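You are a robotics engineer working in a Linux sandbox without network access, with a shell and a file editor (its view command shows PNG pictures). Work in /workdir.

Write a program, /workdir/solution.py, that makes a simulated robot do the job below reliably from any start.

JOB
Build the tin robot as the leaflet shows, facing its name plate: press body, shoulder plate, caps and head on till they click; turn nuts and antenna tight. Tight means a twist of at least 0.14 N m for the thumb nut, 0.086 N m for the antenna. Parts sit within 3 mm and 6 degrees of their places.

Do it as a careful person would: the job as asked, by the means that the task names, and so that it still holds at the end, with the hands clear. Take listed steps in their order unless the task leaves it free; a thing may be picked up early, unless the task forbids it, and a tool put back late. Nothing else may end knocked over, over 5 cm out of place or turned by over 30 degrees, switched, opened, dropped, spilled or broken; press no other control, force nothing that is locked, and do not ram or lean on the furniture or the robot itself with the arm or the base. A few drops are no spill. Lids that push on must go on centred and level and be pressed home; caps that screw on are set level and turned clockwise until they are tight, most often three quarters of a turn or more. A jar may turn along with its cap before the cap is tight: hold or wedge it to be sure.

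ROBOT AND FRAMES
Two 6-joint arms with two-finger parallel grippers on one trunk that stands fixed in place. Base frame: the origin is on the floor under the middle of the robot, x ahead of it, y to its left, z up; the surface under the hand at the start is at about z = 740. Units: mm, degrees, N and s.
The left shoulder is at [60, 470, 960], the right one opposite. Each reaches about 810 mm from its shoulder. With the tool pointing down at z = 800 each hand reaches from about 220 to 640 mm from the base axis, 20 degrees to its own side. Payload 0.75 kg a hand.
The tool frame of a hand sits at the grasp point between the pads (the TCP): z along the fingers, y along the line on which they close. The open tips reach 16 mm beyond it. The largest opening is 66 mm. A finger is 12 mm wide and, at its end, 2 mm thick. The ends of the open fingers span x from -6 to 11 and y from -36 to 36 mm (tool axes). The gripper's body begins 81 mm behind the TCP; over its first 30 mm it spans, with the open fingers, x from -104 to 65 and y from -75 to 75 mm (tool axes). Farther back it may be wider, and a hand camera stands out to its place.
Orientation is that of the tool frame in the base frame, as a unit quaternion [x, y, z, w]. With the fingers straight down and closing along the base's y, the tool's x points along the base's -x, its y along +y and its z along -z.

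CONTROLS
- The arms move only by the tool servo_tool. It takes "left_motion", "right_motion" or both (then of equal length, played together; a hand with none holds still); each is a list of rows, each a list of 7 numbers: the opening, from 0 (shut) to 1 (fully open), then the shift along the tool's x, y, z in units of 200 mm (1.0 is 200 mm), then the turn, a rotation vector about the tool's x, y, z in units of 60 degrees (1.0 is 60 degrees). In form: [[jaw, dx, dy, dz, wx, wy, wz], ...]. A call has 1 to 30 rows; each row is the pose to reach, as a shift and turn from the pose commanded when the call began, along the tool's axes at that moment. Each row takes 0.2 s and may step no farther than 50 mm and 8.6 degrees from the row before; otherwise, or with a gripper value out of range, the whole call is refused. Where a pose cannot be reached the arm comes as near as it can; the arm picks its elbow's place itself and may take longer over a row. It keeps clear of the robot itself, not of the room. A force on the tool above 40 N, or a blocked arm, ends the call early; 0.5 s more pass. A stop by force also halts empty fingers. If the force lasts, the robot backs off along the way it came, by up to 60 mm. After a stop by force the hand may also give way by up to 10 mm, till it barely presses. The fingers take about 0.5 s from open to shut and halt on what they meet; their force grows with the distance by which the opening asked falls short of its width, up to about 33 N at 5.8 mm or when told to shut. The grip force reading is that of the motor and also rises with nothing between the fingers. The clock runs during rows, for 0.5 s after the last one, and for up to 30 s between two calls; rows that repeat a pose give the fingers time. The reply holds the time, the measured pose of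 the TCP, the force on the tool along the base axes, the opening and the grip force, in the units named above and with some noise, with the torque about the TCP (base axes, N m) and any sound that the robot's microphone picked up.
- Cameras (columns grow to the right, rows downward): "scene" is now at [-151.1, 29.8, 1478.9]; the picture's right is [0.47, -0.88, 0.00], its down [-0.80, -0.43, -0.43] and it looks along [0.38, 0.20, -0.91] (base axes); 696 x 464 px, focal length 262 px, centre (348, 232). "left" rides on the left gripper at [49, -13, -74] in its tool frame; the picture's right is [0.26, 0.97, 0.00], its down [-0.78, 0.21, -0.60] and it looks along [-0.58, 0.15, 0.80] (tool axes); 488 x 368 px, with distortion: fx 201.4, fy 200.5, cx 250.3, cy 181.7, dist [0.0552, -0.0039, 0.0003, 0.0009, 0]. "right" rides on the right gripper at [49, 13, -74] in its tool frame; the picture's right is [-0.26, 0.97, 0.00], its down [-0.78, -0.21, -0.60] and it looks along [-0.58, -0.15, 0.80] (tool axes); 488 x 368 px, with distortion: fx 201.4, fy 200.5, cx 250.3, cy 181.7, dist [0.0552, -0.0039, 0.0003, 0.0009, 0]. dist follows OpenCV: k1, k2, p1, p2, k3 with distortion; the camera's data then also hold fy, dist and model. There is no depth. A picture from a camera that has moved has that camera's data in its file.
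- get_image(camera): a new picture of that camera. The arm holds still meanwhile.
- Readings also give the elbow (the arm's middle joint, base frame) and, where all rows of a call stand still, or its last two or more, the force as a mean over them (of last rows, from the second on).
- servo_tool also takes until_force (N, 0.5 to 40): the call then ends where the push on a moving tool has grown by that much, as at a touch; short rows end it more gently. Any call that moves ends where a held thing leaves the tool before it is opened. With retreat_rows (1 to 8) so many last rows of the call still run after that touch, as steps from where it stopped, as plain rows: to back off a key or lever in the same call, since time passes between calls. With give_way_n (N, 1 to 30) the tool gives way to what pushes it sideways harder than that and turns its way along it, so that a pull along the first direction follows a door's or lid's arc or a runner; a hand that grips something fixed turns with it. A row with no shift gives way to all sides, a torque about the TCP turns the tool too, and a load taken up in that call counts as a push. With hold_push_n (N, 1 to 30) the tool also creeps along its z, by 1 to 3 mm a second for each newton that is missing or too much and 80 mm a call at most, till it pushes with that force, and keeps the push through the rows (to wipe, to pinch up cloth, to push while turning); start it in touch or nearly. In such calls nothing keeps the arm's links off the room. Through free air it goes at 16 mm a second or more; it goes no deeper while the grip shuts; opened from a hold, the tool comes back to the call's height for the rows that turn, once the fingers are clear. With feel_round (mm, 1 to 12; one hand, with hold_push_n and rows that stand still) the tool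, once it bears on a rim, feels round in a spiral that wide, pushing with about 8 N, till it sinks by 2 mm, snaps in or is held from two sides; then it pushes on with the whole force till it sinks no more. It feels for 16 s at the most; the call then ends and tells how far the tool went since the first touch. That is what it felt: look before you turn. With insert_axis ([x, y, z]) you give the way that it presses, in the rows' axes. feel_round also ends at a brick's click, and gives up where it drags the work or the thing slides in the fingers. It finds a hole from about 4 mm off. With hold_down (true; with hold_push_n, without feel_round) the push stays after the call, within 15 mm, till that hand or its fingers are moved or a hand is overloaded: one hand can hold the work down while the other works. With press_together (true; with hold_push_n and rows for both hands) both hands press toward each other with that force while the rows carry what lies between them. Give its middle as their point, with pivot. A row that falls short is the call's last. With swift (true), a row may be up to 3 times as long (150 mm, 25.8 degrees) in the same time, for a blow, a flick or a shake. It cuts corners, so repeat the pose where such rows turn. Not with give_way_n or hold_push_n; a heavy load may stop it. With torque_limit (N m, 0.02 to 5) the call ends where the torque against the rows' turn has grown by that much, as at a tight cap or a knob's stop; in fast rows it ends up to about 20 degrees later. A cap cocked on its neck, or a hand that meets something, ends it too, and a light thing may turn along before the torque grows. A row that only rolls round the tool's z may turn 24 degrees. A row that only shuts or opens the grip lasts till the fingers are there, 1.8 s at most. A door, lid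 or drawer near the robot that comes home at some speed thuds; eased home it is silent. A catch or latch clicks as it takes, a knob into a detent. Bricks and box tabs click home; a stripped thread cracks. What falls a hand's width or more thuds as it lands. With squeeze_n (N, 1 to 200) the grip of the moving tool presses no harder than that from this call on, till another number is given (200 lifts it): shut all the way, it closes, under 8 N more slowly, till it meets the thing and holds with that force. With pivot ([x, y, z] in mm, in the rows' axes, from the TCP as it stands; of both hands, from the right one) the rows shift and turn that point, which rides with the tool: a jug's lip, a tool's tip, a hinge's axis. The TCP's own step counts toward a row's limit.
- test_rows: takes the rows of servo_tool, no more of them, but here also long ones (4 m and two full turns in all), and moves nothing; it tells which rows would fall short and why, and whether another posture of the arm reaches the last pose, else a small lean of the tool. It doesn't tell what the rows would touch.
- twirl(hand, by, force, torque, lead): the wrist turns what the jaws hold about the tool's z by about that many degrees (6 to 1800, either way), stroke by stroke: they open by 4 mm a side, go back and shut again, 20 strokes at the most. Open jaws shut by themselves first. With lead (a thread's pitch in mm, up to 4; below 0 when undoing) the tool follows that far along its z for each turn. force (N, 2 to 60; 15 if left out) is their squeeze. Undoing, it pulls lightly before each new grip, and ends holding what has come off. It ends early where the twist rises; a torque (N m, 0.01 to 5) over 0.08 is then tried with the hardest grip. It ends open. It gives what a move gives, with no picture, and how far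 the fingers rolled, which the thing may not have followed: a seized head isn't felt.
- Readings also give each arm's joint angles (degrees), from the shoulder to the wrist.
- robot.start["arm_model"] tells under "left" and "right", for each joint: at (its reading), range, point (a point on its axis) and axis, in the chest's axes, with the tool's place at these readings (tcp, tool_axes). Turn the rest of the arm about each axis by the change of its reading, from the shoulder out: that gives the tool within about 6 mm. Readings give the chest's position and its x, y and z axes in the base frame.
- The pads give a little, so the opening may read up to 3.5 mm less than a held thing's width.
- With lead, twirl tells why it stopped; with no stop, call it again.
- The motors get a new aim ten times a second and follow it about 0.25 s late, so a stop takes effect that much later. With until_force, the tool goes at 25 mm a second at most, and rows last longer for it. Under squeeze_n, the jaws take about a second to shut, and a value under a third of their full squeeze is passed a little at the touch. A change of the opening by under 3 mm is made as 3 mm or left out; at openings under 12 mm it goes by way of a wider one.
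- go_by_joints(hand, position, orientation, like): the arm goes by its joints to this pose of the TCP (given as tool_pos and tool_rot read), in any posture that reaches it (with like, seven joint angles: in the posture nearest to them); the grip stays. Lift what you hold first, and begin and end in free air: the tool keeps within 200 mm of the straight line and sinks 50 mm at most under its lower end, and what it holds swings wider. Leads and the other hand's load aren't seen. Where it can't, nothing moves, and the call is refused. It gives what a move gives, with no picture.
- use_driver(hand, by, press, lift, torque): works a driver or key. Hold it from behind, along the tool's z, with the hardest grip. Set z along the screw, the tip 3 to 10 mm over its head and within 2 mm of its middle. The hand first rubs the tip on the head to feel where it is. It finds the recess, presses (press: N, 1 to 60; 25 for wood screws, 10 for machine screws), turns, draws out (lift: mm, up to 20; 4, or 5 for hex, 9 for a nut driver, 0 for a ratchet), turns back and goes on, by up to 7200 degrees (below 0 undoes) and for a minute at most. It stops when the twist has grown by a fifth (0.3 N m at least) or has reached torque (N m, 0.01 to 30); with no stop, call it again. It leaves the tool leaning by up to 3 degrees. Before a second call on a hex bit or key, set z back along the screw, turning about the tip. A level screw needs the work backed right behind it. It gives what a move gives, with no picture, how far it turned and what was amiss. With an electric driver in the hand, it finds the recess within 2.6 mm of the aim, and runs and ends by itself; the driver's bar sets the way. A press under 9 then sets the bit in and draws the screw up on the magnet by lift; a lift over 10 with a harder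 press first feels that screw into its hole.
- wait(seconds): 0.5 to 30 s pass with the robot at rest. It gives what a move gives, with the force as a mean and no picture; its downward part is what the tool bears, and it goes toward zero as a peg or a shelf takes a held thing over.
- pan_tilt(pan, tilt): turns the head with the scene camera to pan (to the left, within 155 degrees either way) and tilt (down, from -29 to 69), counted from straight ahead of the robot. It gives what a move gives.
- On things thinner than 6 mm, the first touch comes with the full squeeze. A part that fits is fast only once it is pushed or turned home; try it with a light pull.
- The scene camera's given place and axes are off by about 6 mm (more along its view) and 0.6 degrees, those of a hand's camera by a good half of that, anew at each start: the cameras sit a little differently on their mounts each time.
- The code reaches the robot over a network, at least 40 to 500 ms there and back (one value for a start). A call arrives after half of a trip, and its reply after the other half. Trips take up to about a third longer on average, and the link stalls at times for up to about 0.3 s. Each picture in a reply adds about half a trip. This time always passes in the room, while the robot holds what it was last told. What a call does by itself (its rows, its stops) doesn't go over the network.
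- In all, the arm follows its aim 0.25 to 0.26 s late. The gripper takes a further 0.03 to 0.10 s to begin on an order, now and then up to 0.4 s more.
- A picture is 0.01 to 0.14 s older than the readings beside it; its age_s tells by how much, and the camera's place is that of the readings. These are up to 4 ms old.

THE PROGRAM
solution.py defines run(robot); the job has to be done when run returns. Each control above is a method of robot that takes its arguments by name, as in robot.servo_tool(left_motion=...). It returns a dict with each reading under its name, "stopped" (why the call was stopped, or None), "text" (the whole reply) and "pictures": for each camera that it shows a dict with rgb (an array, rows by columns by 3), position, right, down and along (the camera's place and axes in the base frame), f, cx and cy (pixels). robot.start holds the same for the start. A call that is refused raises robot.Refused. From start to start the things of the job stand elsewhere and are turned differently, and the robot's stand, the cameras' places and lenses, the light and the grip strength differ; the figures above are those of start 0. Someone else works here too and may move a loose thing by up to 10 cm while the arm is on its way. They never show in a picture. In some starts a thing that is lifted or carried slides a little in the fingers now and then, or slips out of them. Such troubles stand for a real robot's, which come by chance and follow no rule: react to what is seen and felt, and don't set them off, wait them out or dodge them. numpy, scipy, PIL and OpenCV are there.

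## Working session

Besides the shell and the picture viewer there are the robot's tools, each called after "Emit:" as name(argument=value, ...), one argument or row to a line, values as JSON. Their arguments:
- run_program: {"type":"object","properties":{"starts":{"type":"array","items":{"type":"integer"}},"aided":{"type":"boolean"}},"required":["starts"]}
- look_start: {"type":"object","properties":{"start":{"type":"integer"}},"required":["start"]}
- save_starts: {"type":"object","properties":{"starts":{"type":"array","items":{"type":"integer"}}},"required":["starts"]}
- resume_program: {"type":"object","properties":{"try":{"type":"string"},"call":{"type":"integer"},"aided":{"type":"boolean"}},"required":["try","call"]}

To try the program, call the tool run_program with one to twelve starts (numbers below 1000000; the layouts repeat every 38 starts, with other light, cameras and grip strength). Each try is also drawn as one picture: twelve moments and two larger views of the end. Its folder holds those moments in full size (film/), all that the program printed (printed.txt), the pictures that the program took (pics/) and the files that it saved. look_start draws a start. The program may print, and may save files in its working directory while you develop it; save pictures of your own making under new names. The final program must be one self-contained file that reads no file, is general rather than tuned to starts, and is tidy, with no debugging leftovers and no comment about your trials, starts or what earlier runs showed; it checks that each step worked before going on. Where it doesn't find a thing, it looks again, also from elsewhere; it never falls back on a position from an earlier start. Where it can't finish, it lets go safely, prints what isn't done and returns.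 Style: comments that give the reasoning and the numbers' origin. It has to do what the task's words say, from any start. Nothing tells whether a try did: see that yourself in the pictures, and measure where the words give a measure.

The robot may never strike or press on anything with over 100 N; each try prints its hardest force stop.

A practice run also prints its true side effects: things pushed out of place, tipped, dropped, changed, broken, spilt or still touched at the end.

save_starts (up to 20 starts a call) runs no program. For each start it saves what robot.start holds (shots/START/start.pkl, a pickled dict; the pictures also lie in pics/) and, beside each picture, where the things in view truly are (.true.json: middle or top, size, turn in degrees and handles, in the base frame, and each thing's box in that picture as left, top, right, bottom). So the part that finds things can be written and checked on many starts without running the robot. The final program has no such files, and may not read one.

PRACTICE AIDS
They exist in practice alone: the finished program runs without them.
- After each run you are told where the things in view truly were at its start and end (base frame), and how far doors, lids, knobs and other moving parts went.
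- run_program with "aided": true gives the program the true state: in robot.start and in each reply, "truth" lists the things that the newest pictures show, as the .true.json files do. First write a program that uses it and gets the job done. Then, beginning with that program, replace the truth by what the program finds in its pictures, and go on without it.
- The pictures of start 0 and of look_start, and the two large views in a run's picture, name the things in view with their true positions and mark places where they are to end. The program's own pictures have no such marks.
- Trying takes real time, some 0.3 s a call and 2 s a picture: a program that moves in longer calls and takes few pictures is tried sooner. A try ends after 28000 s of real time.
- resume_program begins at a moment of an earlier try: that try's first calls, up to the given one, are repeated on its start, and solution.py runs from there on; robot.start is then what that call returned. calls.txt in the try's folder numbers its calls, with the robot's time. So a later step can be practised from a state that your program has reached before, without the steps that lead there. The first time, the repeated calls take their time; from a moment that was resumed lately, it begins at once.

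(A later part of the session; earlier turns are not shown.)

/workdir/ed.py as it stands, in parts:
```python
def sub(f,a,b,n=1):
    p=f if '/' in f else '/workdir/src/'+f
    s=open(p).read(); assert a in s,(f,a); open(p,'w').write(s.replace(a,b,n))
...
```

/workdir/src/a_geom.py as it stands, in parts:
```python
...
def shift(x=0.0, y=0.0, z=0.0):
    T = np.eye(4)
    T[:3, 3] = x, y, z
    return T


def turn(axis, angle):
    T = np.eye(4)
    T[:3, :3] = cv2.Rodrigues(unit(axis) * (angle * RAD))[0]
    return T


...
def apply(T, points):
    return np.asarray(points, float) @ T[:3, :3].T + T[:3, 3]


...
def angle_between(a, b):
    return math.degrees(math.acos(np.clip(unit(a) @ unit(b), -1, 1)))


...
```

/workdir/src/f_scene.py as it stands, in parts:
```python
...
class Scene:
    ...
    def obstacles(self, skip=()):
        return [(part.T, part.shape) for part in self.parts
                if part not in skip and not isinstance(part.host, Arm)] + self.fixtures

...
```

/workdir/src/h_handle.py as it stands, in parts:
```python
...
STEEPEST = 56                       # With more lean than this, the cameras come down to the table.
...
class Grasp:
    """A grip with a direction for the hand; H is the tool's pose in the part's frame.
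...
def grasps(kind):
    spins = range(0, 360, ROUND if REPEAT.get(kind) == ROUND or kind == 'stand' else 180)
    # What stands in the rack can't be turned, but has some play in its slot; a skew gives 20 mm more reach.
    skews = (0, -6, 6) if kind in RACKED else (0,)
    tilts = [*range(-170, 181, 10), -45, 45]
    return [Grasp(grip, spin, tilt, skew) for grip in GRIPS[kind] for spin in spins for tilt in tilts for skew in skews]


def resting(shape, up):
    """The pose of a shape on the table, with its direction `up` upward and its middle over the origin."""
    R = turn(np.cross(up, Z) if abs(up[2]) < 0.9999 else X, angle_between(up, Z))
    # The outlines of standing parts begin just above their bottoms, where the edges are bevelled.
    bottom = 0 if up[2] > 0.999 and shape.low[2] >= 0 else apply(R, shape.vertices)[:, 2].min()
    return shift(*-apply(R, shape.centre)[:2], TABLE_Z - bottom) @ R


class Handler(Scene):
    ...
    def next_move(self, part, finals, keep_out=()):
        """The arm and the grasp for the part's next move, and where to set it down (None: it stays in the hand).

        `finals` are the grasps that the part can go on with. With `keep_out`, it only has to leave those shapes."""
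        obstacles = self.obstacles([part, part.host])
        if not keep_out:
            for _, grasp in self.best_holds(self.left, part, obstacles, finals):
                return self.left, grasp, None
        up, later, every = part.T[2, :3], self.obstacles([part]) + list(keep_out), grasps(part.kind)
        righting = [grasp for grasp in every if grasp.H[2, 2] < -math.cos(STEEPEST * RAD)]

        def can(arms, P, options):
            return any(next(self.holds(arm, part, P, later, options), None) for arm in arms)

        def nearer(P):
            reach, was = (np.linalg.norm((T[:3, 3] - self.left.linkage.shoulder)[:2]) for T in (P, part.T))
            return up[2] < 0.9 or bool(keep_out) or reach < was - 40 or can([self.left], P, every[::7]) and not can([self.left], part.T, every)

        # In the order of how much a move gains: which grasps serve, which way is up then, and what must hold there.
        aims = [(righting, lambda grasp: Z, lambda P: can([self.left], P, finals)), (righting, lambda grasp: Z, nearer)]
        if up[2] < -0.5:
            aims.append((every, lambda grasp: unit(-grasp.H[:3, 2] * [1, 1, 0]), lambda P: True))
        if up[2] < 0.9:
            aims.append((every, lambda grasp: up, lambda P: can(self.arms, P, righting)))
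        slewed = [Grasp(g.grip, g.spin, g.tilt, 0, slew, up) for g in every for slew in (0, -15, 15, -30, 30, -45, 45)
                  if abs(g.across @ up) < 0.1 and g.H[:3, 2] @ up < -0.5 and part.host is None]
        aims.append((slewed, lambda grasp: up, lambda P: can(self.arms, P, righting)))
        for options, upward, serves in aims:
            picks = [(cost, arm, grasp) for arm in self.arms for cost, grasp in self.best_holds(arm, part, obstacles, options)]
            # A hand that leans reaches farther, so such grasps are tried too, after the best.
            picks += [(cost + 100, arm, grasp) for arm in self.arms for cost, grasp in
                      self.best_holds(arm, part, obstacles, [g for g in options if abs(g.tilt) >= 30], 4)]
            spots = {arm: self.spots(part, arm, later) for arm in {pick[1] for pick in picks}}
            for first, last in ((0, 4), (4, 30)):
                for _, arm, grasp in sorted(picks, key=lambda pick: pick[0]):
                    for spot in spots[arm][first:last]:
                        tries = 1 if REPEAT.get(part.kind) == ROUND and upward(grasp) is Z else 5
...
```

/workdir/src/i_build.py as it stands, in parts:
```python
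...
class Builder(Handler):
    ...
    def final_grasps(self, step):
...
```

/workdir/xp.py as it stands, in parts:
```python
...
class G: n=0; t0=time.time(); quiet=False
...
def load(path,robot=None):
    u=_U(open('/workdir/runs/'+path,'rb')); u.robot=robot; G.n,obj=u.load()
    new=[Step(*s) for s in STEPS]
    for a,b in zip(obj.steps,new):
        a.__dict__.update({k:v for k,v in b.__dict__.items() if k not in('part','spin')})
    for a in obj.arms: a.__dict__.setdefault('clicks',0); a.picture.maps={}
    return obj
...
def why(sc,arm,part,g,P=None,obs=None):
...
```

```bash
cd /workdir && cat src/i_build.py
```

```text
# ---------------------------------------------------------------------------
# Building: the left hand puts each part on while the right hand's camera watches from the side.
# ---------------------------------------------------------------------------

class Step:
    """One part's place in its host's frame. It goes in along `way`; `gates` are the distances
    from its place at which a hole has to meet a pin."""

    def __init__(self, kind, host, seat, gates, finish=None, stop=0.0, torque=0.0, way=-Z):
        self.kind, self.host, self.seat, self.gates = kind, host, shift(*seat), gates
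        self.finish, self.stop, self.way, self.torque = finish, stop, way, torque
        self.part = None


# The leaflet's order. The places follow from the parts' sizes: each rests on the one before.
STEPS = (
    [('foot', 'stand', (s * 22, -5.6, 15.5), (84.5, 73, 8.5)) for s in BOTH]
    + [('leg', 'stand', (s * 22, 6, 31.5), (68.5, 57)) for s in BOTH]
    + [('hip', 'stand', (0, 6, 77.5), (22.5, 11))]
    + [('nut', 'stand', (s * 22, 6, 88.5), (11.5,), 'screw', 6.2, 0.14) for s in BOTH]
    + [('body', 'hip', (0, 0, 5), (6.5,), 'press', 1),
       ('motor', 'body', (0, 3.8, 29), (43, 16.4)),
       ('key', 'body', (58, 3.8, 47.3), (36.7, 14.7), None, 0, 0, -X),
       ('panel', 'body', (0, -21.6, 30), (42, 35), None, 19),
       ('shoulder', 'body', (0, 0, 65.8), (6.2,), 'press')]
    + [('arm', 'shoulder', (s * 52, 0, 11.8), (23.6, 15.8)) for s in BOTH]
    + [('cap', 'shoulder', (s * 52, 0, 27.6), (7.8,), 'press') for s in BOTH]
    + [('ring', 'shoulder', (0, 0, 11.8), (21, 9.3)),
       ('head', 'shoulder', (0, 0, 22.8), (10,), 'press'),
       ('crown', 'head', (0, 0, 37.6), (17.6,)),
       ('antenna', 'head', (0, 0, 47.8), (7.4,), 'screw', 4, 0.086)])


class Builder(Handler):
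    HOVER = 7.0

    def built(self, kind):
        return next(part for part in self.parts if part.kind == kind and part.built)

    def loose(self):
        return [part for part in self.parts if part.host is None and not part.built and part.kind != 'rack']

    def corridor(self, start, end):
        """The room that the stand sweeps, turning as it may, with 10 mm to spare; and the hand's room at its end."""
        sweep = Shape(rod(186, 0, 100, BLACK))
        return [(shift(*point, TABLE_Z), sweep) for point in np.linspace(start, end, 2 + int(np.linalg.norm(end - start) / 40))]

    def within(self, part, shapes):
        balls = moved(part.T, part.shape.balls)
        return any(shape.gaps(apply(inv(T), balls[:, :3]), balls[:, 3]).min() < 0 for T, shape in shapes)

    def choose_site(self):
        """Where to build. Twirling needs an upright hand, which reaches 560 mm at the antenna's height."""
        here = self.built('stand').T[:2, 3]
        grid = np.stack(np.meshgrid(np.arange(280, 600, 10.0), np.arange(-50, 350, 10.0)), -1).reshape(-1, 2)
        grid = np.r_[[here], grid]
        left, right = (np.linalg.norm(grid - arm.linkage.shoulder[:2], axis=1) for arm in self.arms)
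        length = np.linalg.norm(grid - here, axis=1)
        costs = (0.02 * np.maximum(left - 460, 0) + 0.02 * np.maximum(right - 780, 0) + 0.003 * length + (length > 0)
                 + 100 * ((left > 515) | (left < 340) | (right > 860)))
        # The right hand passes its parts over at the table's front edge, midway between the arms: that has to stay free.
        front = -self.table[np.argmin(self.table[:, 0]), 2] / self.table[:, 0].min()
        costs += 0.06 * np.maximum(220 - np.linalg.norm(grid - [max(front + 60, 300), 0], axis=1), 0)
        costs += 100 * ((grid @ self.table[:, :2].T + self.table[:, 2]).max(1) > -90) * (length > 0)
        way = here + np.linspace(0, 1, 12)[:, None, None] * (grid - here)
        for part in self.parts:
            if part.host is None and not part.built:
                gaps = cdist(way.reshape(-1, 2), apply(part.T, part.shape.balls[:, :3])[:, :2]).min(1).reshape(12, -1)
                costs += (20 if part.kind == 'rack' else 1) * (gaps.min(0) < 100) * (length > 0)
                costs += (2 if part.kind == 'rack' else 0.3) * ramp(gaps[-1], 170, 100)
        for T, shape in self.fixtures:
            P = apply(inv(T), np.c_[grid, np.full(len(grid), TABLE_Z + 10)])
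            costs += 0.2 * (30 - shape.gaps(P, np.full(len(P), 150.0)))
        return grid[np.argmin(costs)]

    def drag_stand(self, site):
        """The stand outweighs the hand's payload, so it is slid by the foot of its leading rod."""
        arm, stand = self.left, self.built('stand')
        way = np.r_[site - stand.T[:2, 3], 0]
        ahead = max(GRIPS['stand'], key=lambda grip: stand.T[:3, :3] @ grip.centre @ way)

        others = self.obstacles([stand])
        holds = list(islice(self.holds(arm, stand, stand.T, others, [
            g for g in grasps('stand') if g.grip is ahead and abs(g.tilt) >= 20]), 40))
        for share in (1, 0.7, 0.4):
            for _, grasp in sorted(holds, key=lambda hold: hold[0] - 0.8 * min(abs(hold[1].tilt), 30)):
                if all(self.room(arm, stand, shift(*(way * share * t)) @ stand.T, grasp, others) for t in (1, 0.5)):
                    note('drag', share, grasp.spin, grasp.tilt)
                    if self.close_on(arm, stand, grasp):
                        start = arm.T
                        arm.glide(shift(*(way * share)) @ start, step=10)
                        self.lay(stand, shift(*((arm.T - start)[:3, 3] * [1, 1, 0])) @ stand.T, 8, 15)
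                        arm.grip(grasp.gape)
                        arm.glide(arm.T @ shift(0, 0, -self.BACK), raised(arm.T @ shift(0, 0, -self.BACK), 45))
                        self.sight(arm, stand, 24)
                    return
        raise Trouble('the left hand can not get at the stand')

    def survey_stand(self):
        """Views of the stand from several sides place it, and teach both arms their true poses near it."""
        stand = self.built('stand')
        for arm in self.arms:
            facing = heading(stand.centre - arm.linkage.shoulder)
            views = [(0, 10, 260), (-70, 0, 210), (70, 0, 210), (0, 0, 170)] if arm is self.left else [(0, 35, 260), (-45, 45, 230), (45, 45, 230)]
            for yaw, pitch, distance in views:
                q = arm.posture(self.aimed(arm, stand.centre, downward(stand.centre, facing + yaw, pitch), distance))
                if q is not None and self.gaps(arm, arm.balls(q), self.obstacles(), ()).min() > 15:
                    self.travel(arm, q, Arm.FULL)
                    self.sight(arm, stand, 24)
            self.park(arm)

    def prepare_site(self):
        stand = self.built('stand')
        for _ in range(4):
            site = self.choose_site()
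            note('site', site, stand.T[:2, 3])
            if np.linalg.norm(site - stand.T[:2, 3]) < 25:
                break
            corridor = self.corridor(stand.T[:2, 3], site)
            for part in self.loose():
                if self.within(part, corridor):
                    self.fetch(part, [g for g in grasps(part.kind) if g.grip.final and not g.tilt], corridor)
            self.drag_stand(site)
        self.survey_stand()

    def goal(self, step, distance=0.0, spin=0.0):
        """The pose that the step's part is to have, this far before its place."""
        return self.built(step.host).T @ shift(*(-step.way * distance)) @ step.seat @ turn(Z, spin)

    def stroke(self, step, H, grip, spin):
        """How good it is to put the part on with the tool at H in its frame; None if it can't be done."""
        arm, way = self.left, []
        for distance in (step.gates[0] + 20, step.gates[0], (step.gates[0] + step.stop) / 2, step.stop):
            way.append(arm.posture(self.goal(step, distance, spin) @ H, way[-1] if way else None, 3.0))
            if way[-1] is None:
                return None
        balls = np.concatenate([arm.balls(q, grip.width + 6) for q in way])
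        gap = self.gaps(arm, balls, self.obstacles([step.part]), ()).min()
        if gap < -1:
            return None
        # The other camera sees most when it looks between the fingers; a twirl needs the wrist's roll both ways.
        side = (self.goal(step, 0, spin) @ H)[:3, 0] @ unit((self.goal(step)[:3, 3] - self.right.linkage.shoulder) * [1, 1, 0])
        return 2 * min(gap, 8) + 8 * abs(side) - abs(way[0][5]) / (6 if step.finish == 'screw' else 20), way[0]

    def best_spin(self, step, H, grip):
        options = [(self.stroke(step, H, grip, spin), spin) for spin in range(0, 360, REPEAT.get(step.kind, 360))]
        return max(((found[0], spin) for found, spin in options if found), default=(0, None))[1]

    def final_grasps(self, step):
        @cache
        def serves(grip, spin, tilt):
            return self.best_spin(step, Grasp(grip, spin, tilt).H, grip) is not None

        steepest = 30 if step.kind in RACKED else 0
        return [g for g in grasps(step.kind) if g.grip.final and abs(g.tilt) <= steepest
                and serves(g.grip, g.spin % REPEAT.get(step.kind, 360), g.tilt)]

    def tool_at(self, step, distance, offset=np.zeros(6)):
        """The tool's pose that holds the part this far before its place, off by a small step in the host's axes."""
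        goal = self.goal(step, distance)
        return goal @ from_step(offset) @ turn(Z, step.spin) @ inv(step.part.T) @ self.left.T

    def whereabouts(self, step):
        """How far the part is before its place, and its step from the line that it should go along."""
        error = to_step(inv(self.goal(step)) @ step.part.T @ turn(Z, -step.spin))
        distance = -error[:3] @ step.way
        error[:3] += distance * step.way
        return distance, error

    def push(self, step):
        return -self.left.force @ self.goal(step)[:3, :3] @ step.way

    def neighbours(self, step):
        """What is measured along with the step's part: its host first."""
        host = self.built(step.host)
        return [host] + [part for part in self.parts if part.built and part is not host and part is not step.part
                         and np.linalg.norm(part.centre - self.goal(step)[:3, 3]) < part.shape.radius + 45]

    def line_up(self, step, viewers, distance):
        """Holds the part still, this far before its place, and measures it and the host with both cameras."""
        arm = self.left
        for _ in range(3):
            self.gauge(viewers, step.part, self.neighbours(step))
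            now, error = self.whereabouts(step)
            note('  lined up', now, error, np.sqrt(np.diag(self.belief.doubt([Back(link) for link in self.built(step.host).chain[::-1]] + step.part.chain))))
            if np.linalg.norm(error[:3]) < 2.5 and np.linalg.norm(error[3:]) < 2 and abs(now - distance) < 4:
                return
            arm.land(self.tool_at(step, distance + 8), self.tool_at(step, distance), 2)

    def peck(self, step, gate):
        """Tries the gate straight on. A part that is blocked stays at the gate and presses with some 9 N."""
        self.left.land(self.tool_at(step, gate + 5, self.lead), self.tool_at(step, gate - 4.2, self.lead), 1.6, free=False)
        if 0.5 < gate - self.whereabouts(step)[0] < 2.3:
            # It is on a chamfer or in a tight hole, and gets twice the push.
            self.left.glide(self.tool_at(step, gate - 8, self.lead), step=2)
        distance, error = self.whereabouts(step)
        note('  peck depth %.1f push %.1f' % (gate - distance, self.push(step)), error, self.lead[:3])
        if distance > gate - 2.3:
            self.lead[:3] = np.clip(self.lead[:3] - 0.5 * error[:3], -0.8, 0.8)
        return distance < gate - 2.3

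    def scrub(self, step, gate):
        """Slides the blocked part round in widening circles, with a slight twist to and fro, till it sinks."""
        arm = self.left
        across = np.array([axis for axis in np.eye(3) if not axis @ step.way])
        blocked = self.whereabouts(step)[0]
        for radius in np.arange(0.5, 3.1, 0.5):
            angles = np.linspace(0, 2 * math.pi, 9 + int(5 * radius)) + 4 * radius
            path = [arm.posture(self.tool_at(step, blocked - 3.8, np.r_[
                radius * np.array([math.cos(a), math.sin(a)]) @ across, step.way * 0.6 * radius * math.sin(3 * a)]), None, 0.5)
                for a in angles]
            if any(q is None for q in path):
                break
            leans = np.clip(np.gradient(path, axis=0) / 0.02, -1, 1)
            arm.play([arm.command(q, lean) for q, lean in zip(path, leans)])
            arm.lean = leans[-1]
            distance, error = self.whereabouts(step)
            note('  scrub', radius, 'depth %.1f push %.1f' % (blocked - distance, self.push(step)), error, arm.force)
            if distance < blocked - 1.5:
                self.lead[:3] = error[:3]
                return True
        return False

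    def enter(self, step, gate, viewers):
        """Gets the hole onto its pin."""
        for _ in range(3):
            if self.peck(step, gate) or self.peck(step, gate) or self.scrub(step, gate):
                return
            self.lead = np.zeros(6)
            self.left.glide(self.tool_at(step, gate + 4), step=4)
            self.gauge(viewers, step.part, self.neighbours(step))
        raise Trouble('the %s does not go in' % step.kind)

    def slide(self, step, distance):
        arm = self.left
        arm.glide(self.tool_at(step, distance, self.lead), step=4)
        note('  slid', distance, *self.whereabouts(step), self.push(step))

    def present(self, part):
        """The hand that holds a flat part sees it edge on, so the other camera is shown its face."""
        arm, spot = self.left, self.built('stand').T[:3, 3] + 215 * Z
        facing = heading(spot - self.right.linkage.shoulder)
        postures = [arm.posture(downward(spot, facing + yaw)) for yaw in (-75, -105, 75, 105)]
        self.travel(arm, min((q for q in postures if q is not None), key=lambda q: abs(q[5])))
        if self.watch(self.right, part.centre, [part]):
            self.belief.loosen(part.guess, [1, 0, 2, 0, 3, 0])
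            self.gauge(self.arms, part)

    def approach(self, step):
        """Brings the held part before its first gate, and the right camera beside it."""
        arm, part = self.left, step.part
        if part.kind in RACKED:
            self.present(part)
        H = inv(part.T) @ arm.T
        step.spin = self.best_spin(step, H, arm.grasp.grip)
        if step.spin is None:
            raise Trouble('the %s can not go on as it is held' % part.kind)
        gate = step.gates[0]
        self.travel(arm, self.stroke(step, H, arm.grasp.grip, step.spin)[1])
        self.gauge([arm], part, self.neighbours(step))
        arm.land(self.tool_at(step, gate + 16), self.tool_at(step, gate + self.HOVER), 2)
        postures = [arm.posture(self.tool_at(step, d), None, 0.5) for d in (gate / 2, step.stop, gate + 25)]
        point = apply(self.goal(step, 0.7 * gate), part.shape.centre * [1, 1, 0])
        watched = self.watch(self.right, point, [part, self.built(step.host)], [q for q in postures if q is not None])
        return [arm] + [self.right] * watched

    def feed(self, step, viewers):
        for gate in step.gates:
            if self.whereabouts(step)[0] > gate + 8:
                self.slide(step, gate + 4)
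            self.enter(step, gate, viewers)
        self.slide(step, step.stop - 1.5)

    def tuck_in(self, step):
        """The panel's slot leaves it 0.5 mm each way, and a corner that catches would swing it in the fingers.

        So one corner goes in first, leaning on the front wall and then on the slot's end, which guide the rest."""
        arm, (wall, slot) = self.left, step.gates
        side = min(BOTH, key=lambda s: self.tool_at(step, wall, np.r_[0, 0, 0, 0, s * 12, 0])[2, 2]
                   + 9 * (arm.posture(self.tool_at(step, wall, np.r_[0, 0, 0, 0, s * 14, 0])) is None))
        corner = shift(side * step.part.shape.high[0])

        def at(distance, x, y, tilt):
            return self.tool_at(step, distance, to_step(shift(side * x, y) @ corner @ turn(Y, side * tilt) @ inv(corner)))

        arm.land(at(wall + 8, -4, 1.5, 12), at(slot + 3.5, -4, 1.5, 12), 2, free=False)
        note('  tuck', *self.whereabouts(step), arm.force)
        arm.glide(at(slot + 3.5, -4, -1.8, 12), at(slot - 5, -4, -1.5, 12), step=1.5)
        note('  tuck', *self.whereabouts(step), arm.force)
        arm.glide(at(slot - 5, 1.5, -1.2, 9), at(slot - 5, 2.2, -1, 0), at(slot - 10, 1, -0.5, 0), at(step.stop, 0, 0, 0), step=1.5)
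        note('  tuck', *self.whereabouts(step), arm.force)

    def put_on(self, step):
        """Brings the part onto its pins, and checks with both cameras that it has not just slid in the fingers."""
        arm, part = self.left, step.part
        viewers = self.approach(step)
        arm.clicks = 0
        for _ in range(3):
            self.line_up(step, viewers, step.gates[0] + self.HOVER)
            self.lead = np.zeros(6)
            if part.kind == 'panel':
                self.tuck_in(step)
            else:
                self.feed(step, viewers)
            self.belief.loosen(part.guess, [0.5, 0, 1.5, 0, 3, 0])
            self.gauge(viewers, part, self.neighbours(step))
            distance, error = self.whereabouts(step)
            note('  in place', distance, error)
            enough = step.gates[-1] - 3 if step.finish == 'press' else step.stop + 2.5
            if distance < enough and np.linalg.norm(error[:3]) < 3 and np.linalg.norm(error[3:]) < 6:
                return viewers
            self.draw_out(step)
        raise Trouble('the %s stops %.0f mm short of its place' % (part.kind, distance))

    def draw_out(self, step):
        way = self.goal(step)[:3, :3] @ step.way
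        length = step.gates[0] + self.HOVER + 5 - self.whereabouts(step)[0]
        self.left.glide(shift(*(-way * length)) @ self.left.T, step=6)

    def leave(self, step, viewers):
        arm, part = self.left, step.part
        self.put(part, self.built(step.host), step.seat, [0.7, 0.7, 1.5, 0.7, 0.7, 1.5])
        part.built, step.spin = True, 0
        self.let_go(arm, arm.grasp.grip.width + 10, max(step.gates[0] - 20, 0) + 35)
        self.belief.loosen(self.built('stand').guess, [0.5, 0.5, 0, 0, 0, 0.4])
        found = self.look(viewers, [part] + self.neighbours(step))
        note('placed', part.kind, found[part], *self.whereabouts(step))
        self.park(self.right)

    def screw(self, step):
        """Runs the part down its thread in strokes of the wrist, then tightens it by the torque that is read."""
        arm, part, stand = self.left, step.part, self.built('stand')
        gape, sense = arm.grasp.grip.width + 14, arm.linkage.sign
        self.put(part, self.built(step.host), shift(0, 0, step.stop) @ step.seat, [0.3, 0.3, 1, 0.3, 0.3, 1])
        part.built, step.spin = True, 0
        arm.grip(gape)
        self.park(self.right)
        for _ in range(16):
            if not arm.sure:
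                arm.regain_aim()
            arm.roll(-165 - sense * arm.aim[5], 23.5)
            # A stroke may rock the stand along by some millimetres, so it is measured anew.
            self.belief.loosen(stand.guess, [2, 2, 0, 0, 0, 1.5])
            self.belief.loosen(part.guess, [0, 0, 1, 0, 0, 0])
            self.look([arm], self.neighbours(step) + [part], reaches=(8, 4, 2), search=16)
            # With the fingertips 6 mm over the seat, the pads hold the part all the way down its thread.
            axis = self.goal(step)
            ahead = unit(np.cross(arm.T[:3, 1], -axis[:3, 2]))
            T = pose(apply(axis, [0, 0, 6 + 16.2]), np.c_[ahead, np.cross(ahead, axis[:3, 2]), -axis[:3, 2]])
            arm.land(raised(T, 6), T, 2, free=False)
            arm.lean = np.zeros(6)
            # This squeeze slips at about 1.6 times the torque that is asked for, which spares the thread.
            arm.play([arm.command(arm.posture(T, None, 0.5), arm.lean)] * 3, 0, squeeze_n=round(2700 * step.torque / arm.grasp.grip.width))
            stopped = arm.roll(300, 16, torque_limit=0.08)
            note('  stroke', self.whereabouts(step)[0], arm.T[:3, 3] - T[:3, 3], arm.opening, arm.q[5], arm.twist, stopped)
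            if stopped and self.tighten(step):
                self.let_go(arm, gape, 40)
                return
            arm.grip(gape)
        raise Trouble('the %s does not get tight' % step.kind)

    def tighten(self, step):
        """The wrist's own friction reads as up to 0.08 N m, and the reading scatters by 0.03 N m."""
        arm, twists = self.left, []
        arm.grip(0, squeeze_n=200)
        while len(twists) < 9 and abs(arm.aim[5]) < 170:
            arm.roll(3, 1.5)
            twists.append(arm.twist)
            note('  twist', arm.twist, arm.q[5], arm.aim[5])
            if len(twists) > 1 and np.mean(twists[-2:]) > step.torque + 0.12:
                return True
        return False

    def press(self, step):
        """Push fits take up to 25 N; the push stays under the 40 N at which the robot stops by itself."""
        arm = self.left
        way = self.goal(step)[:3, :3] @ step.way
        rest = arm.command(arm.posture(self.tool_at(step, 0, self.lead), None, 0.5), arm.lean)
        for force in range(14, 60, 7):
            if not arm.clicks and self.push(step) < 31:
                arm.play([rest + arm.bend(way * force)] * 2)
                note('  press', force, *self.whereabouts(step), arm.force)
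        arm.play([rest])
        if not arm.clicks:
            raise Trouble('the %s does not click' % step.kind)
```

```bash
cd /workdir && cat xp.py dev.py solution.py o.sh ed.py; cat t.py | head -50
```

```text
# helpers for experiments
import dev
from dev import *
import pickle as _p
class G: n=0; t0=time.time(); quiet=False
def note(*a):
    if not G.quiet: open('out.txt','a').write('%d '%G.n+' '.join('%.2f'%x if isinstance(x,float) else str(x) for x in a)+'\n')
def note_joints(arm):
    if G.quiet: return
    import re
    T,ax,pt=arm.linkage.frames(arm.q); M=np.array(eval(re.search(arm.side+r'_ft_torque: (\[.*?\])',arm.text).group(1)))
    tau=np.cross(ax,T[:3,3]-pt)@arm.force/1000+ax@M
    open('joints.txt','a').write(' '.join('%.3f'%x for x in np.r_[G.n,arm.side=='left',arm.sure,arm.q,arm.aim,arm.lean,tau])+'\n')
def note_fit(sc,viewers,views,parts,found,seen,jump):
    if G.quiet: return
    note('    fit',''.join(v.side[0] for v in viewers),' '.join('%s %.2f/%d'%(p.kind,found[p],seen[p]) for p in parts),'jump %.1f'%jump)
    for v,S in zip(viewers,views): cv2.imwrite('ov_%04d%s.jpg'%(G.n,v.side[0]),overlay(S,2,False))
dev.note,dev.note_joints,dev.note_fit=note,note_joints,note_fit
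class Rec:
    "wraps the robot: counts calls and logs"
    def __init__(s,robot,n0=0): s.r=robot; s.start=robot.start; s.Refused=robot.Refused; G.n=n0; s.truth=robot.start.get('truth'); s.log=open('log.txt','a'); s.last=robot.start
    def __getattr__(s,k):
        f=getattr(s.r,k)
        def call(**kw):
            t0=time.time()
            try: r=f(**kw)
            except s.Refused as e:
                note('REFUSED',k,e); raise
            G.n+=1; s.last=r
            if r.get('truth'): s.truth=r['truth']
            t=r['text']; s.log.write('#%d %s %s real %.1f\n%s\n'%(G.n,k,{a:(b if 'motion' not in a else len(b)) for a,b in kw.items()},time.time()-t0,t if k!='get_image' else '')); s.log.flush()
            extra=[l for l in t.split('\n') if l and k!='get_image' and not l.startswith(('time_s','left_','right_','chest','head pan','left joints allow','right joints allow'))]
            if extra: note('  >>',k,' | '.join(extra)[:400])
            return r
        return call
class _P(_p.Pickler):
    def persistent_id(s,o):
        if isinstance(o,Rec): return 'robot'
        if isinstance(o,Shape):
            for k,v in SHAPES.items():
                if o is v: return 'shape:'+k
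        if isinstance(o,Grip):
            for k,v in GRIPS.items():
                if o in v: return 'grip:%s:%d'%(k,v.index(o))
class _U(_p.Unpickler):
    def persistent_load(s,i): return s.robot if i=='robot' else SHAPES[i[6:]] if i[0]=='s' else GRIPS[i.split(':')[1]][int(i.split(':')[2])]
def save(obj,tag=''):
    _P(open('ck_%d.pkl'%G.n,'wb')).dump((G.n,obj)); note('CHECKPOINT',tag,'real %.0f'%(time.time()-G.t0))
def load(path,robot=None):
    u=_U(open('/workdir/runs/'+path,'rb')); u.robot=robot; G.n,obj=u.load()
    new=[Step(*s) for s in STEPS]
    for a,b in zip(obj.steps,new):
        a.__dict__.update({k:v for k,v in b.__dict__.items() if k not in('part','spin')})
    for a in obj.arms: a.__dict__.setdefault('clicks',0); a.picture.maps={}
    return obj
LEAFLET=Shape(Solid([(0,rect(230,430)+[115,0]),(265,rect(4,430)+[154,0])],CREAM))
def stub(sc,things,extra=()):
    for n,T in [truth_pose(t) for t in things if t['name'] in NAME]+list(extra):
        if n not in('key','panel'): sc.lay(Part(n),T)
def hull(pts): return ConvexHull(np.array(pts,float)).equations
class Aided(Builder):
    def seek(s,arm,part):
        c=[truth_pose(t)[1] for t in s.robot.truth if NAME.get(t['name'])==part.kind]
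        note('SEEK',part.kind,len(c))
        if c and part.host is None: s.lay(part,min(c,key=lambda T:np.linalg.norm(T[:3,3]-part.T[:3,3])))
        s.fit([arm],[part],(12,8,4,2),30)
def setup4(robot):
    sc=Aided(robot); R=lambda k,up,x,y,yaw:(k,shift(x,y)@turn(Z,yaw)@resting(SHAPES[k],np.array(up,float)))
    things=json.load(open('/workdir/shots/4/pics/000_scene.true.json'))['things']
    stub(sc,things,[R('shoulder',Z,328.4,-37.9,65),R('head',Y,364+3,-385-7,-30),R('cap',Z,534,-101,0),R('cap',Z,640,-215,0),R('antenna',Y,594,-110,66),R('rack',Z,635.3,361.8,-84)])
    rack=sc.parts[-1]
    for n,T in [truth_pose(t) for t in things]:
        if n in('key','panel'): sc.put(Part(n),rack,inv(rack.T)@T,[1,.5,.5,2,1,1])
    sc.parts[0].built=True
    sc.fixtures=[(shift(712,156,740),LEAFLET)]; sc.table=hull([(270,-620),(270,790),(980,790),(980,-620)])
    sc.steps=[Step(*s) for s in STEPS]
    return sc
def nearest(sc,step):
    step.part=min((p for p in sc.parts if p.kind==step.kind and not p.built),key=lambda p:np.linalg.norm(p.centre-sc.left.linkage.shoulder))
def do(sc,k):
    step=sc.steps[k]; nearest(sc,step); sc.fetch(step.part,sc.final_grasps(step)); save(sc,'held %d %s'%(k,step.kind))
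    v=sc.put_on(step); save(sc,'in %d'%k)
    if step.finish=='screw': sc.screw(step)
    else:
        if step.finish=='press': sc.press(step)
        sc.leave(step,v)
    save(sc,'done %d %s'%(k,step.kind))
def why(sc,arm,part,g,P=None,obs=None):
    P=part.T if P is None else P; T=sc.tool_for(P,g); q=arm.posture(T)
    if q is None: return 'ik'
    way=[q]+[arm.posture(U,q,2.0) for U in (T@shift(0,0,-20),T@shift(0,0,-sc.BACK),raised(T,30))]
    if any(p is None for p in way): return 'ik2'
    b=np.concatenate([arm.balls(p,g.gape) for p in way[:3]])
    o=['low %.1f self %.1f'%(b[:,2].min()-740,part.shape.gaps(apply(inv(P),b[:,:3]),b[:,3]).min())]
    for p in sc.parts:
        d=p.shape.gaps(apply(inv(p.T),b[:,:3]),b[:,3]).min()
        if d<6 and p is not part: o.append('%s %.1f'%(p.kind,d))
    o.append('fix %.1f'%min(s.gaps(apply(inv(U),b[:,:3]),b[:,3]).min() for U,s in sc.fixtures)); o.append('tab %.1f'%(b[:,2]-b[:,3]-740)[b[:,3]>=5].min())
    return ' '.join(o)
def why_seat(sc,step,g):
    arm=sc.left; out=[]
    for spin in range(0,360,max(REPEAT.get(step.kind,360),90)):
        way=[arm.posture(sc.goal(step,d,spin)@g.H,None,3.) for d in (step.gates[0]+20,step.gates[0],step.gates[0]/2,0)]
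        if any(q is None for q in way): out.append('ik'); continue
        b=np.concatenate([arm.balls(q,g.grip.width+6) for q in way])
        out.append(str([(p.kind,round(float(d),1)) for p in sc.parts if p is not step.part for d in [p.shape.gaps(apply(inv(p.T),b[:,:3]),b[:,3]).min()] if d<4]))
    return out
def dry(sc,verbose=True):
    fin=lambda g:g.grip.final and not g.tilt; moves=0; fails=[]; t0=time.time()
    site=sc.choose_site(); st=sc.built('stand'); cor=sc.corridor(st.T[:2,3],site)
    if np.linalg.norm(site-st.T[:2,3])>=25:
        for p in sc.loose():
            if sc.within(p,cor):
                try: a,g,P=sc.next_move(p,[g for g in grasps(p.kind) if fin(g)],cor); sc.lay(p,P); moves+=1
                except Trouble as e: fails.append('clear '+p.kind)
        sc.lay(st,shift(*(site-st.T[:2,3]))@st.T)
    clear=moves
    for step in sc.steps:
        nearest(sc,step); t=time.time(); f=sc.final_grasps(step); p=step.part
        try:
            for n in range(5):
                a,g,P=sc.next_move(p,f)
                if verbose: print(step.kind,a.side,g.grip.centre,g.spin,g.tilt,p.centre,P is not None and P[:3,3],'%.1f'%(time.time()-t))
                if P is None: break
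                sc.lay(p,P); moves+=1
            else: fails.append('loop '+p.kind)
        except Trouble as e:
            fails.append(p.kind)
            if verbose:
                print(e,p.centre,time.time()-t)
                for g in grasps(p.kind):
                    if (g.tilt==0 or p.T[2,2]<.5 and abs(g.tilt) in (40,50)) and g.spin%180==0 and verbose>1: print('    ',g.grip.centre,g.spin,g.tilt,[why(sc,a,p,g) for a in sc.arms],why_seat(sc,step,g) if g.tilt==0 else '')
        sc.put(p,sc.built(step.host),step.seat,np.ones(6)); p.built=True
    return site,clear,moves,fails,round(time.time()-t0)
def tr(robot,name,sc=None):
    robot.get_image(camera='right'); 
    note('TRUTH',[(t['centre'],t['yaw'],t['tilt'],t['foot_top_z']) for t in robot.truth if name in t['name']])
import glob as _g, pickle, sys, os, time, json
for _f in sorted(_g.glob('/workdir/src/*.py')): exec(compile(open(_f).read(),_f,'exec'))
from mont import mont
np.set_printoptions(linewidth=200,suppress=True,precision=2)
def overlay(sightings,scale=3,crop=True,pad=12,size=None,flip=True):
    pic=sightings[0].picture
    im=cv2.resize(np.clip(pic.rgb[:,:,::-1],0,255).astype(np.uint8),None,fx=scale,fy=scale,interpolation=cv2.INTER_CUBIC)
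    act=lay_out(sightings,2.0); pts=[]
    for s in act:
        s.find_edges(3); s.pull(.9)
        for uv,sh in zip(s.uv,s.shares):
            p=(uv+.5)*scale-.5; pts.append(p)
            cv2.circle(im,(int(p[0]*16),int(p[1]*16)),12,(0,255,0) if sh>.4 else (255,0,255),-1,cv2.LINE_AA,4)
    if crop and pts:
        pts=np.array(pts); lo=pts.min(0); hi=pts.max(0); c=(lo+hi)/2; h=int(max(hi-lo)/2+pad*scale)
        im=cv2.getRectSubPix(im,(2*h,2*h),(round(c[0])-.5,round(c[1])-.5))
    if size: im=cv2.resize(im,(size,int(size*im.shape[0]/im.shape[1])),interpolation=cv2.INTER_AREA if im.shape[1]>size else cv2.INTER_CUBIC)
    return cv2.rotate(im,cv2.ROTATE_180) if flip else im
NAME={'robot stand':'stand','robot foot':'foot','robot leg':'leg','hip plate':'hip','spring motor':'motor','chest panel':'panel','winding key':'key','robot arm':'arm','neck ring':'ring','crown disc':'crown','thumb nut':'nut','robot body':'body','shoulder plate':'shoulder','robot head':'head','shoulder cap':'cap','antenna':'antenna'}
def truth_pose(t):
    n=NAME[t['name']]; T=shift(*t['centre'])@turn(Z,t['yaw'])@turn(X,t['tilt'])@shift(*-SHAPES[n].centre)
    if n not in('panel','key') and t['foot_top_z'][0]<742:
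        T[2,3]+=740-(apply(T,SHAPES[n].vertices)[:,2].min() if t['tilt']>45 else T[2,3])
    return n,T
import sys; sys.path.insert(0,'/workdir')
from xp import *
def run(robot):
    robot=Rec(robot); sc=load('041_start4/ck_760.pkl',robot); L,R=sc.arms
    p=[p for p in sc.parts if p.kind=='antenna'][0]
    sc.lay(p,shift(596,-112)@turn(Z,69)@resting(p.shape,np.array([0,math.cos(8*RAD),-math.sin(8*RAD)])))
    for k,n in ((19,'antenna'),):
        do(sc,k); tr(robot,n)
    sc.park(L); robot.get_image(camera='scene')
#!/bin/bash
# print the log of the last (or given) run, compactly
d=${1:-$(ls -d /workdir/runs/*/ | tail -1)}
sed 's/ [a-z]* 0.00\/0//g; s/  */ /g' $d/out.txt | awk '{k=$1" "$2; if ($2=="fit" && k==p) {n++} else {if(n) print "   (+" n " fits)"; n=0; print}; p=k}' | cut -c1-${2:-170}
def sub(f,a,b,n=1):
    p=f if '/' in f else '/workdir/src/'+f
    s=open(p).read(); assert a in s,(f,a); open(p,'w').write(s.replace(a,b,n))
def cut(f,a,b,new):
    "replace from the start of a up to the start of b (or the end of file)"
    p=f if '/' in f else '/workdir/src/'+f
    s=open(p).read(); i=s.index(a); j=s.index(b,i+1) if b else len(s); open(p,'w').write(s[:i]+new+s[j:])
from xp import *
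class Fake:
    start=pickle.load(open('shots/4/start.pkl','rb')); Refused=KeyError
G.quiet=True
sc=load('040_start4/ck_742.pkl',Fake); L=sc.left; step=sc.steps[18]
H=inv(step.part.T)@L.T; spin=sc.best_spin(step,H,L.grasp.grip); goal=sc.stroke(step,H,L.grasp.grip,spin)[1]
print(L.q,goal,L.linkage.hand,L.linkage.upper,L.linkage.fore,L.linkage.shoulder,L.tool.at(goal)[0][:3,3]); obs=sc.obstacles()
for h,p in [(h,p) for p in (0,100) for h in (910,970,1040,1120)]:
    c=[L.q,sc.above(L,L.q,h,p),sc.above(L,goal,h,p),goal]
    print(h,p,[L.tool.at(q)[0][:3,3] for q in c],[sc.free(L,c[i:i+2],obs) for i in range(3)])
print(sc.gaps(L,L.balls(goal),obs).min(),sc.gaps(L,L.balls(L.q),obs).min())
```

```bash
cd /workdir && cat > t.py <<'EOF'
from xp import *
class Fake:
    start=pickle.load(open('shots/4/start.pkl','rb')); Refused=KeyError
G.quiet=True
sc=load('041_start4/ck_760.pkl',Fake); L,R=sc.arms; step=sc.steps[19]
p=[p for p in sc.parts if p.kind=='antenna'][0]; step.part=p
sc.lay(p,shift(596,-112)@turn(Z,69)@resting(p.shape,np.array([0,math.cos(8*RAD),-math.sin(8*RAD)])))
print(p.T)
obs=sc.obstacles([p])
for g in grasps('antenna'):
    T=p.T@g.H
    if abs(T[2,1])<.2 and T[2,2]<-.5 and g.H[2,2]<-.5:
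        print(g.spin,g.tilt,'%.1f'%angle_between(T[:3,2],-Z),[why(sc,a,p,g) for a in sc.arms])
print(len(sc.final_grasps(step)))
EOF
python t.py; ./o.sh runs/043_start4 | grep -v fit | head -60
```

```text
[[   0.36    0.13    0.92  574.91]
 [   0.93   -0.05   -0.35 -103.9 ]
 [   0.      0.99   -0.14  750.46]
 [   0.      0.      0.      1.  ]]
0 -60 38.0 ['ik', 'ik']
0 -50 48.0 ['ik', 'ik']
0 -40 58.0 ['ik', 'ik']
0 -45 53.0 ['ik', 'ik']
180 40 58.0 ['ik', 'ik']
180 50 48.0 ['ik', 'ik']
180 60 38.0 ['ik', 'ik']
180 45 53.0 ['ik', 'ik']
24
760 move antenna right [0. 0. 8.5] 0 -130 [ 596. -112. 747.28] [339.57 18.7 750.46]
763 move antenna right [0. 0. 8.5] 0 -140 [ 595.95 -110.32 747.26] [339.57 -41.3 750.46]
766 grasp miss [ 0.53 0.1 -0.75 0.01 -0.1 -0.25] [-7.7 -7.9 3.1] [ 0.25 -0.08 0.2 -0.04 -0.13 0.13]
769 in hand [-0.05 -1. 0.84 1.8 -0.15 -0.03] 16.90
772 in hand [-0.06 -0.95 1.02 1.62 -0.2 -0.01] 16.90
773 set down miss [ 0.46 -1.95 -0.07 0.22 -0.22 -0.16] [-6.9 -7.1 5.7]
775 move antenna right [0. 0. 8.5] 180 100 [321.3 -28.42 747.28] [342.25 26.08 750.46]
779 grasp miss [-0.61 0.77 0.45 -0.31 -0.07 0.17] [0.9 1.8 2.7] [ 0.24 -0.08 0.23 -0.05 -0.25 0.17]
782 in hand [-0.44 0.8 -0.16 -0.43 1.05 0.45] 16.10
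784 in hand [-0.51 0.64 -0.19 -0.41 1.31 0.41] 16.10
785 set down miss [-0.36 -1.4 0.77 0.1 -0.1 0.17] [-3.9 -8.8 6. ]
787 move antenna left [0. 0. 8.5] 180 100 [320.12 28.58 747.28] [339.57 18.7 750.46]
791 grasp miss [ 0.33 0.26 -1.09 0.07 0.04 -0.39] [ 2.6 -1. 2.1] [ 0.03 0.07 -0.04 0.13 -0. -0.01]
794 in hand [-0.24 -0.15 -0.32 -0.61 1.11 0.23] 16.10
796 in hand [-0.42 -0.1 -0.29 -0.29 1.23 0.34] 16.10
797 set down miss [ 1.42 0.06 0.45 -0.05 0.34 0.16] [-0.6 3.7 7.2]
799 move antenna left [0. 0. 8.5] 180 100 [318.74 30.85 747.28] [339.57 18.7 750.46]
802 grasp miss [1.08 0.13 1.41 0.05 0.17 0.12] [0.5 1.9 2.2] [ 0.03 0.08 0.03 0.18 -0.05 -0.06]
805 in hand [-0.37 1.48 -0.83 0.65 0.65 0.36] 16.10
807 in hand [-0.52 1.5 -0.86 0.93 0.86 0.51] 16.10
808 set down miss [-0.7 -0.01 0.28 0.24 -0.18 -0.08] [ 3. -2.6 5.5]
810 move antenna left [0. 0. 8.5] 180 100 [320.59 29.56 747.28] [339.57 18.7 750.46]
813 grasp miss [-0.69 0.5 -1.13 -0.04 0.15 0.11] [ 0.8 -0.1 1.9] [ 0. 0.1 -0.08 0.19 0.07 -0.13]
816 in hand [-0.24 -0.47 0.78 -0.24 0.49 0.09] 16.10
818 in hand [-0.34 -0.52 0.8 -0.31 0.62 0.13] 16.10
819 set down miss [-0.29 -1.23 0.27 0.02 -0.08 -0.2 ] [ 1.9 -1.3 6.3]
821 move antenna left [0. 0. 8.5] 180 100 [319.62 28.73 747.28] [339.57 18.7 750.46]
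824 grasp miss [-0.03 -1.44 0.33 0.05 -0.2 0.16] [ 1.3 -1.7 1.8] [ 0.05 0.11 -0.08 0.17 0. -0.12]
827 in hand [-0.24 0.72 0.05 -0.33 0.13 0.14] 16.10
829 in hand [-0.36 0.73 0.05 -0.18 0.24 0.25] 16.10
830 set down miss [ 2.61 -0.9 0.39 -0.15 0.21 0.16] [-3.2 6. 5.5]
832 move antenna left [0. 0. 8.5] 180 100 [317.28 30.62 747.28] [339.57 18.7 750.46]
835 grasp miss [ 0.52 -0.09 0.87 -0.09 0.09 -0.3 ] [-0.3 1. 2.5] [ 0.07 0.14 -0.08 0.16 0.01 -0.01]
838 in hand [-0.33 1.45 -0.33 0.3 0.33 0.26] 16.10
840 in hand [-0.45 1.4 -0.31 0.45 0.49 0.36] 16.10
841 set down miss [ 0.74 0.86 0.25 -0.14 0.12 -0.18] [0.2 1.8 4.4]
```

```bash
cd /workdir && cat > t.py <<'EOF'
from xp import *
class Fake:
    start=pickle.load(open('shots/4/start.pkl','rb')); Refused=KeyError
G.quiet=True
sc=load('041_start4/ck_760.pkl',Fake); L,R=sc.arms; step=sc.steps[19]
p=[p for p in sc.parts if p.kind=='antenna'][0]; step.part=p
sc.lay(p,shift(596,-112)@turn(Z,69)@resting(p.shape,np.array([0,math.cos(8*RAD),-math.sin(8*RAD)])))
f=sc.final_grasps(step)
for i in range(3):
    t=time.time(); a,g,P=sc.next_move(p,f); print(a.side,g.spin,g.tilt,P,time.time()-t)
    if P is None: break
    sc.lay(p,P)
    obs=sc.obstacles([p])
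    for g in grasps('antenna'):
        T=p.T@g.H
        if abs(T[2,1])<.2 and T[2,2]<-.5 and g.H[2,2]<-.5:
            print(g.spin,g.tilt,'%.1f'%angle_between(T[:3,2],-Z),[why(sc,a,p,g) for a in sc.arms])
            for yaw in (0,90,180,270): print('     place',yaw,[why(sc,a,p,g,shift(330,20)@turn(Z,yaw)@resting(p.shape,Z)) for a in sc.arms])
    break
EOF
python t.py
```

```text
right 0 -130 [[ -0.5   -0.12  -0.86 339.57]
 [ -0.87   0.07   0.5   18.7 ]
 [  0.     0.99  -0.14 750.46]
 [  0.     0.     0.     1.  ]] 0.06654858589172363
0 -60 38.0 ['low 6.5 self 11.1 fix 30.0 tab 20.0', 'ik']
     place 0 ['ik', 'ik']
     place 90 ['low 2.5 self 11.1 fix 30.0 tab -6.2', 'low 2.5 self 11.1 fix 30.0 tab -6.2']
     place 180 ['ik', 'ik']
     place 270 ['ik', 'ik']
0 -50 48.0 ['low 6.8 self 11.1 fix 30.0 tab -3.1', 'ik']
     place 0 ['low 2.6 self 11.1 stand -19.2 leg -17.8 foot -6.2 hip -22.1 motor -31.8 arm -13.2 arm -21.3 ring -22.0 crown -2.5 nut -25.5 nut 4.2 body -43.7 shoulder -37.7 head -26.0 cap -15.9 cap -9.5 panel -7.5 key -17.2 fix 30.0 tab 12.5', 'ik']
     place 90 ['low 2.6 self 11.1 fix 30.0 tab 12.5', 'low 2.6 self 11.1 fix 30.0 tab 12.5']
     place 180 ['ik', 'low 2.6 self 11.1 fix 30.0 tab 12.5']
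     place 270 ['ik', 'ik']
0 -40 58.0 ['ik', 'ik']
     place 0 ['low 2.6 self 11.1 stand -7.7 leg -13.3 hip -21.9 motor -15.6 arm -29.8 ring -20.5 crown -26.3 nut -14.7 body -39.3 shoulder -43.5 head -35.5 cap -21.0 panel -7.0 key 2.6 fix 30.0 tab 17.5', 'ik']
     place 90 ['low 2.6 self 11.1 fix 30.0 tab 17.5', 'low 2.6 self 11.1 fix 30.0 tab 17.5']
     place 180 ['ik', 'low 2.6 self 11.1 fix 30.0 tab 17.5']
     place 270 ['ik', 'ik']
0 -45 53.0 ['ik', 'ik']
     place 0 ['low 2.6 self 11.1 stand -11.4 leg -18.1 foot 1.3 hip -14.9 motor -29.3 arm -6.1 arm -20.5 ring -25.2 crown -17.4 nut -15.7 body -42.7 shoulder -43.1 head -32.4 cap -17.4 cap -2.2 panel -13.3 key -10.8 fix 30.0 tab 15.7', 'ik']
     place 90 ['low 2.6 self 11.1 fix 30.0 tab 15.7', 'low 2.6 self 11.1 fix 30.0 tab 15.7']
     place 180 ['ik', 'low 2.6 self 11.1 fix 30.0 tab 15.7']
     place 270 ['ik', 'ik']
180 40 58.0 ['ik', 'ik']
     place 0 ['low 5.8 self 11.1 stand -14.1 foot 0.9 leg -23.3 foot -14.0 leg -12.8 hip -32.1 motor -17.7 arm -29.8 ring -20.1 crown -22.5 nut -15.3 nut -10.6 body -39.3 shoulder -44.7 head -35.5 cap -20.3 panel -7.0 key -4.6 fix 30.0 tab 16.2', 'ik']
     place 90 ['low 5.8 self 11.1 fix 30.0 tab 16.2', 'low 5.8 self 11.1 fix 30.0 tab 16.2']
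     place 180 ['ik', 'low 5.8 self 11.1 fix 30.0 tab 16.2']
     place 270 ['ik', 'ik']
180 50 48.0 ['low 2.6 self 11.1 fix 30.0 tab 14.6', 'ik']
     place 0 ['ik', 'ik']
     place 90 ['low 6.1 self 11.1 fix 30.0 tab -8.9', 'low 6.1 self 11.1 fix 30.0 tab -8.9']
     place 180 ['ik', 'low 6.1 self 11.1 fix 30.0 tab -8.9']
     place 270 ['ik', 'ik']
180 60 38.0 ['low 2.6 self 11.1 fix 30.0 tab 18.2', 'ik']
     place 0 ['ik', 'ik']
     place 90 ['low 1.3 self 11.1 fix 30.0 tab -34.7', 'low 1.3 self 11.1 fix 30.0 tab -34.7']
     place 180 ['ik', 'ik']
     place 270 ['ik', 'ik']
180 45 53.0 ['ik', 'ik']
     place 0 ['low 6.0 self 11.1 stand -13.4 foot -7.9 leg -22.8 foot -24.0 leg -14.5 hip -28.0 motor -29.6 arm -4.5 arm -18.6 ring -25.4 crown -12.7 nut -17.0 nut -7.6 body -42.7 shoulder -43.1 head -32.5 cap -6.6 cap -1.2 panel -12.5 key -11.4 fix 30.0 tab 3.8', 'ik']
     place 90 ['low 6.0 self 11.1 fix 30.0 tab 3.8', 'low 6.0 self 11.1 fix 30.0 tab 3.8']
     place 180 ['ik', 'low 6.0 self 11.1 fix 30.0 tab 3.8']
     place 270 ['ik', 'ik']
```

```bash
cd /workdir && python - <<'EOF'
from ed import *
sub('h_handle.py',"tilts = [*range(-170, 181, 10), -45, 45]","tilts = [*range(-170, 181, 10), -54, -45, 45, 54]")
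sub('h_handle.py',"""        righting = [grasp for grasp in every if grasp.H[2, 2] < -math.cos(STEEPEST * RAD)]
""","""        righting = [grasp for grasp in every if grasp.H[2, 2] < -math.cos(STEEPEST * RAD)
                    and (apply(grasp.H, PALM_BALLS[:, :3])[:, 2] - PALM_BALLS[:, 3]).min() > 6]
""")
sub('h_handle.py',"""        slewed = [Grasp(g.grip, g.spin, g.tilt, 0, slew, up) for g in every for slew in (0, -15, 15, -30, 30, -45, 45)
                  if abs(g.across @ up) < 0.1 and g.H[:3, 2] @ up < -0.5 and part.host is None]
        aims.append((slewed, lambda grasp: up, lambda P: can(self.arms, P, righting)))
        for options, upward, serves in aims:
""","""        slewed = (Grasp(g.grip, g.spin, g.tilt, 0, slew, up) for g in every for slew in (0, -15, 15, -30, 30, -45, 45)
                  if abs(g.across @ up) < 0.1 and g.H[:3, 2] @ up < -0.5 and part.host is None)
        aims.append((slewed, lambda grasp: up, lambda P: can(self.arms, P, righting)))
        for options, upward, serves in aims:
            options = list(options)
""")
EOF
cat > t.py <<'EOF'
from xp import *
class Fake:
    start=pickle.load(open('shots/4/start.pkl','rb')); Refused=KeyError
G.quiet=True
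sc=load('041_start4/ck_760.pkl',Fake); L,R=sc.arms; step=sc.steps[19]
p=[p for p in sc.parts if p.kind=='antenna'][0]; step.part=p
sc.lay(p,shift(596,-112)@turn(Z,69)@resting(p.shape,np.array([0,math.cos(8*RAD),-math.sin(8*RAD)])))
f=sc.final_grasps(step)
for i in range(5):
    t=time.time(); a,g,P=sc.next_move(p,f); print(a.side,g.spin,g.tilt,P,time.time()-t)
    if P is None: break
    sc.lay(p,P)
EOF
python t.py
```

```text
Traceback (most recent call last):
  File "/workdir/t.py", line 10, in <module>
    t=time.time(); a,g,P=sc.next_move(p,f); print(a.side,g.spin,g.tilt,P,time.time()-t)
                         ~~~~~~~~~~~~^^^^^
  File "/workdir/src/h_handle.py", line 204, in next_move
    raise Trouble('no hand can get at the %s' % part.kind)
dev.Trouble: no hand can get at the antenna
```

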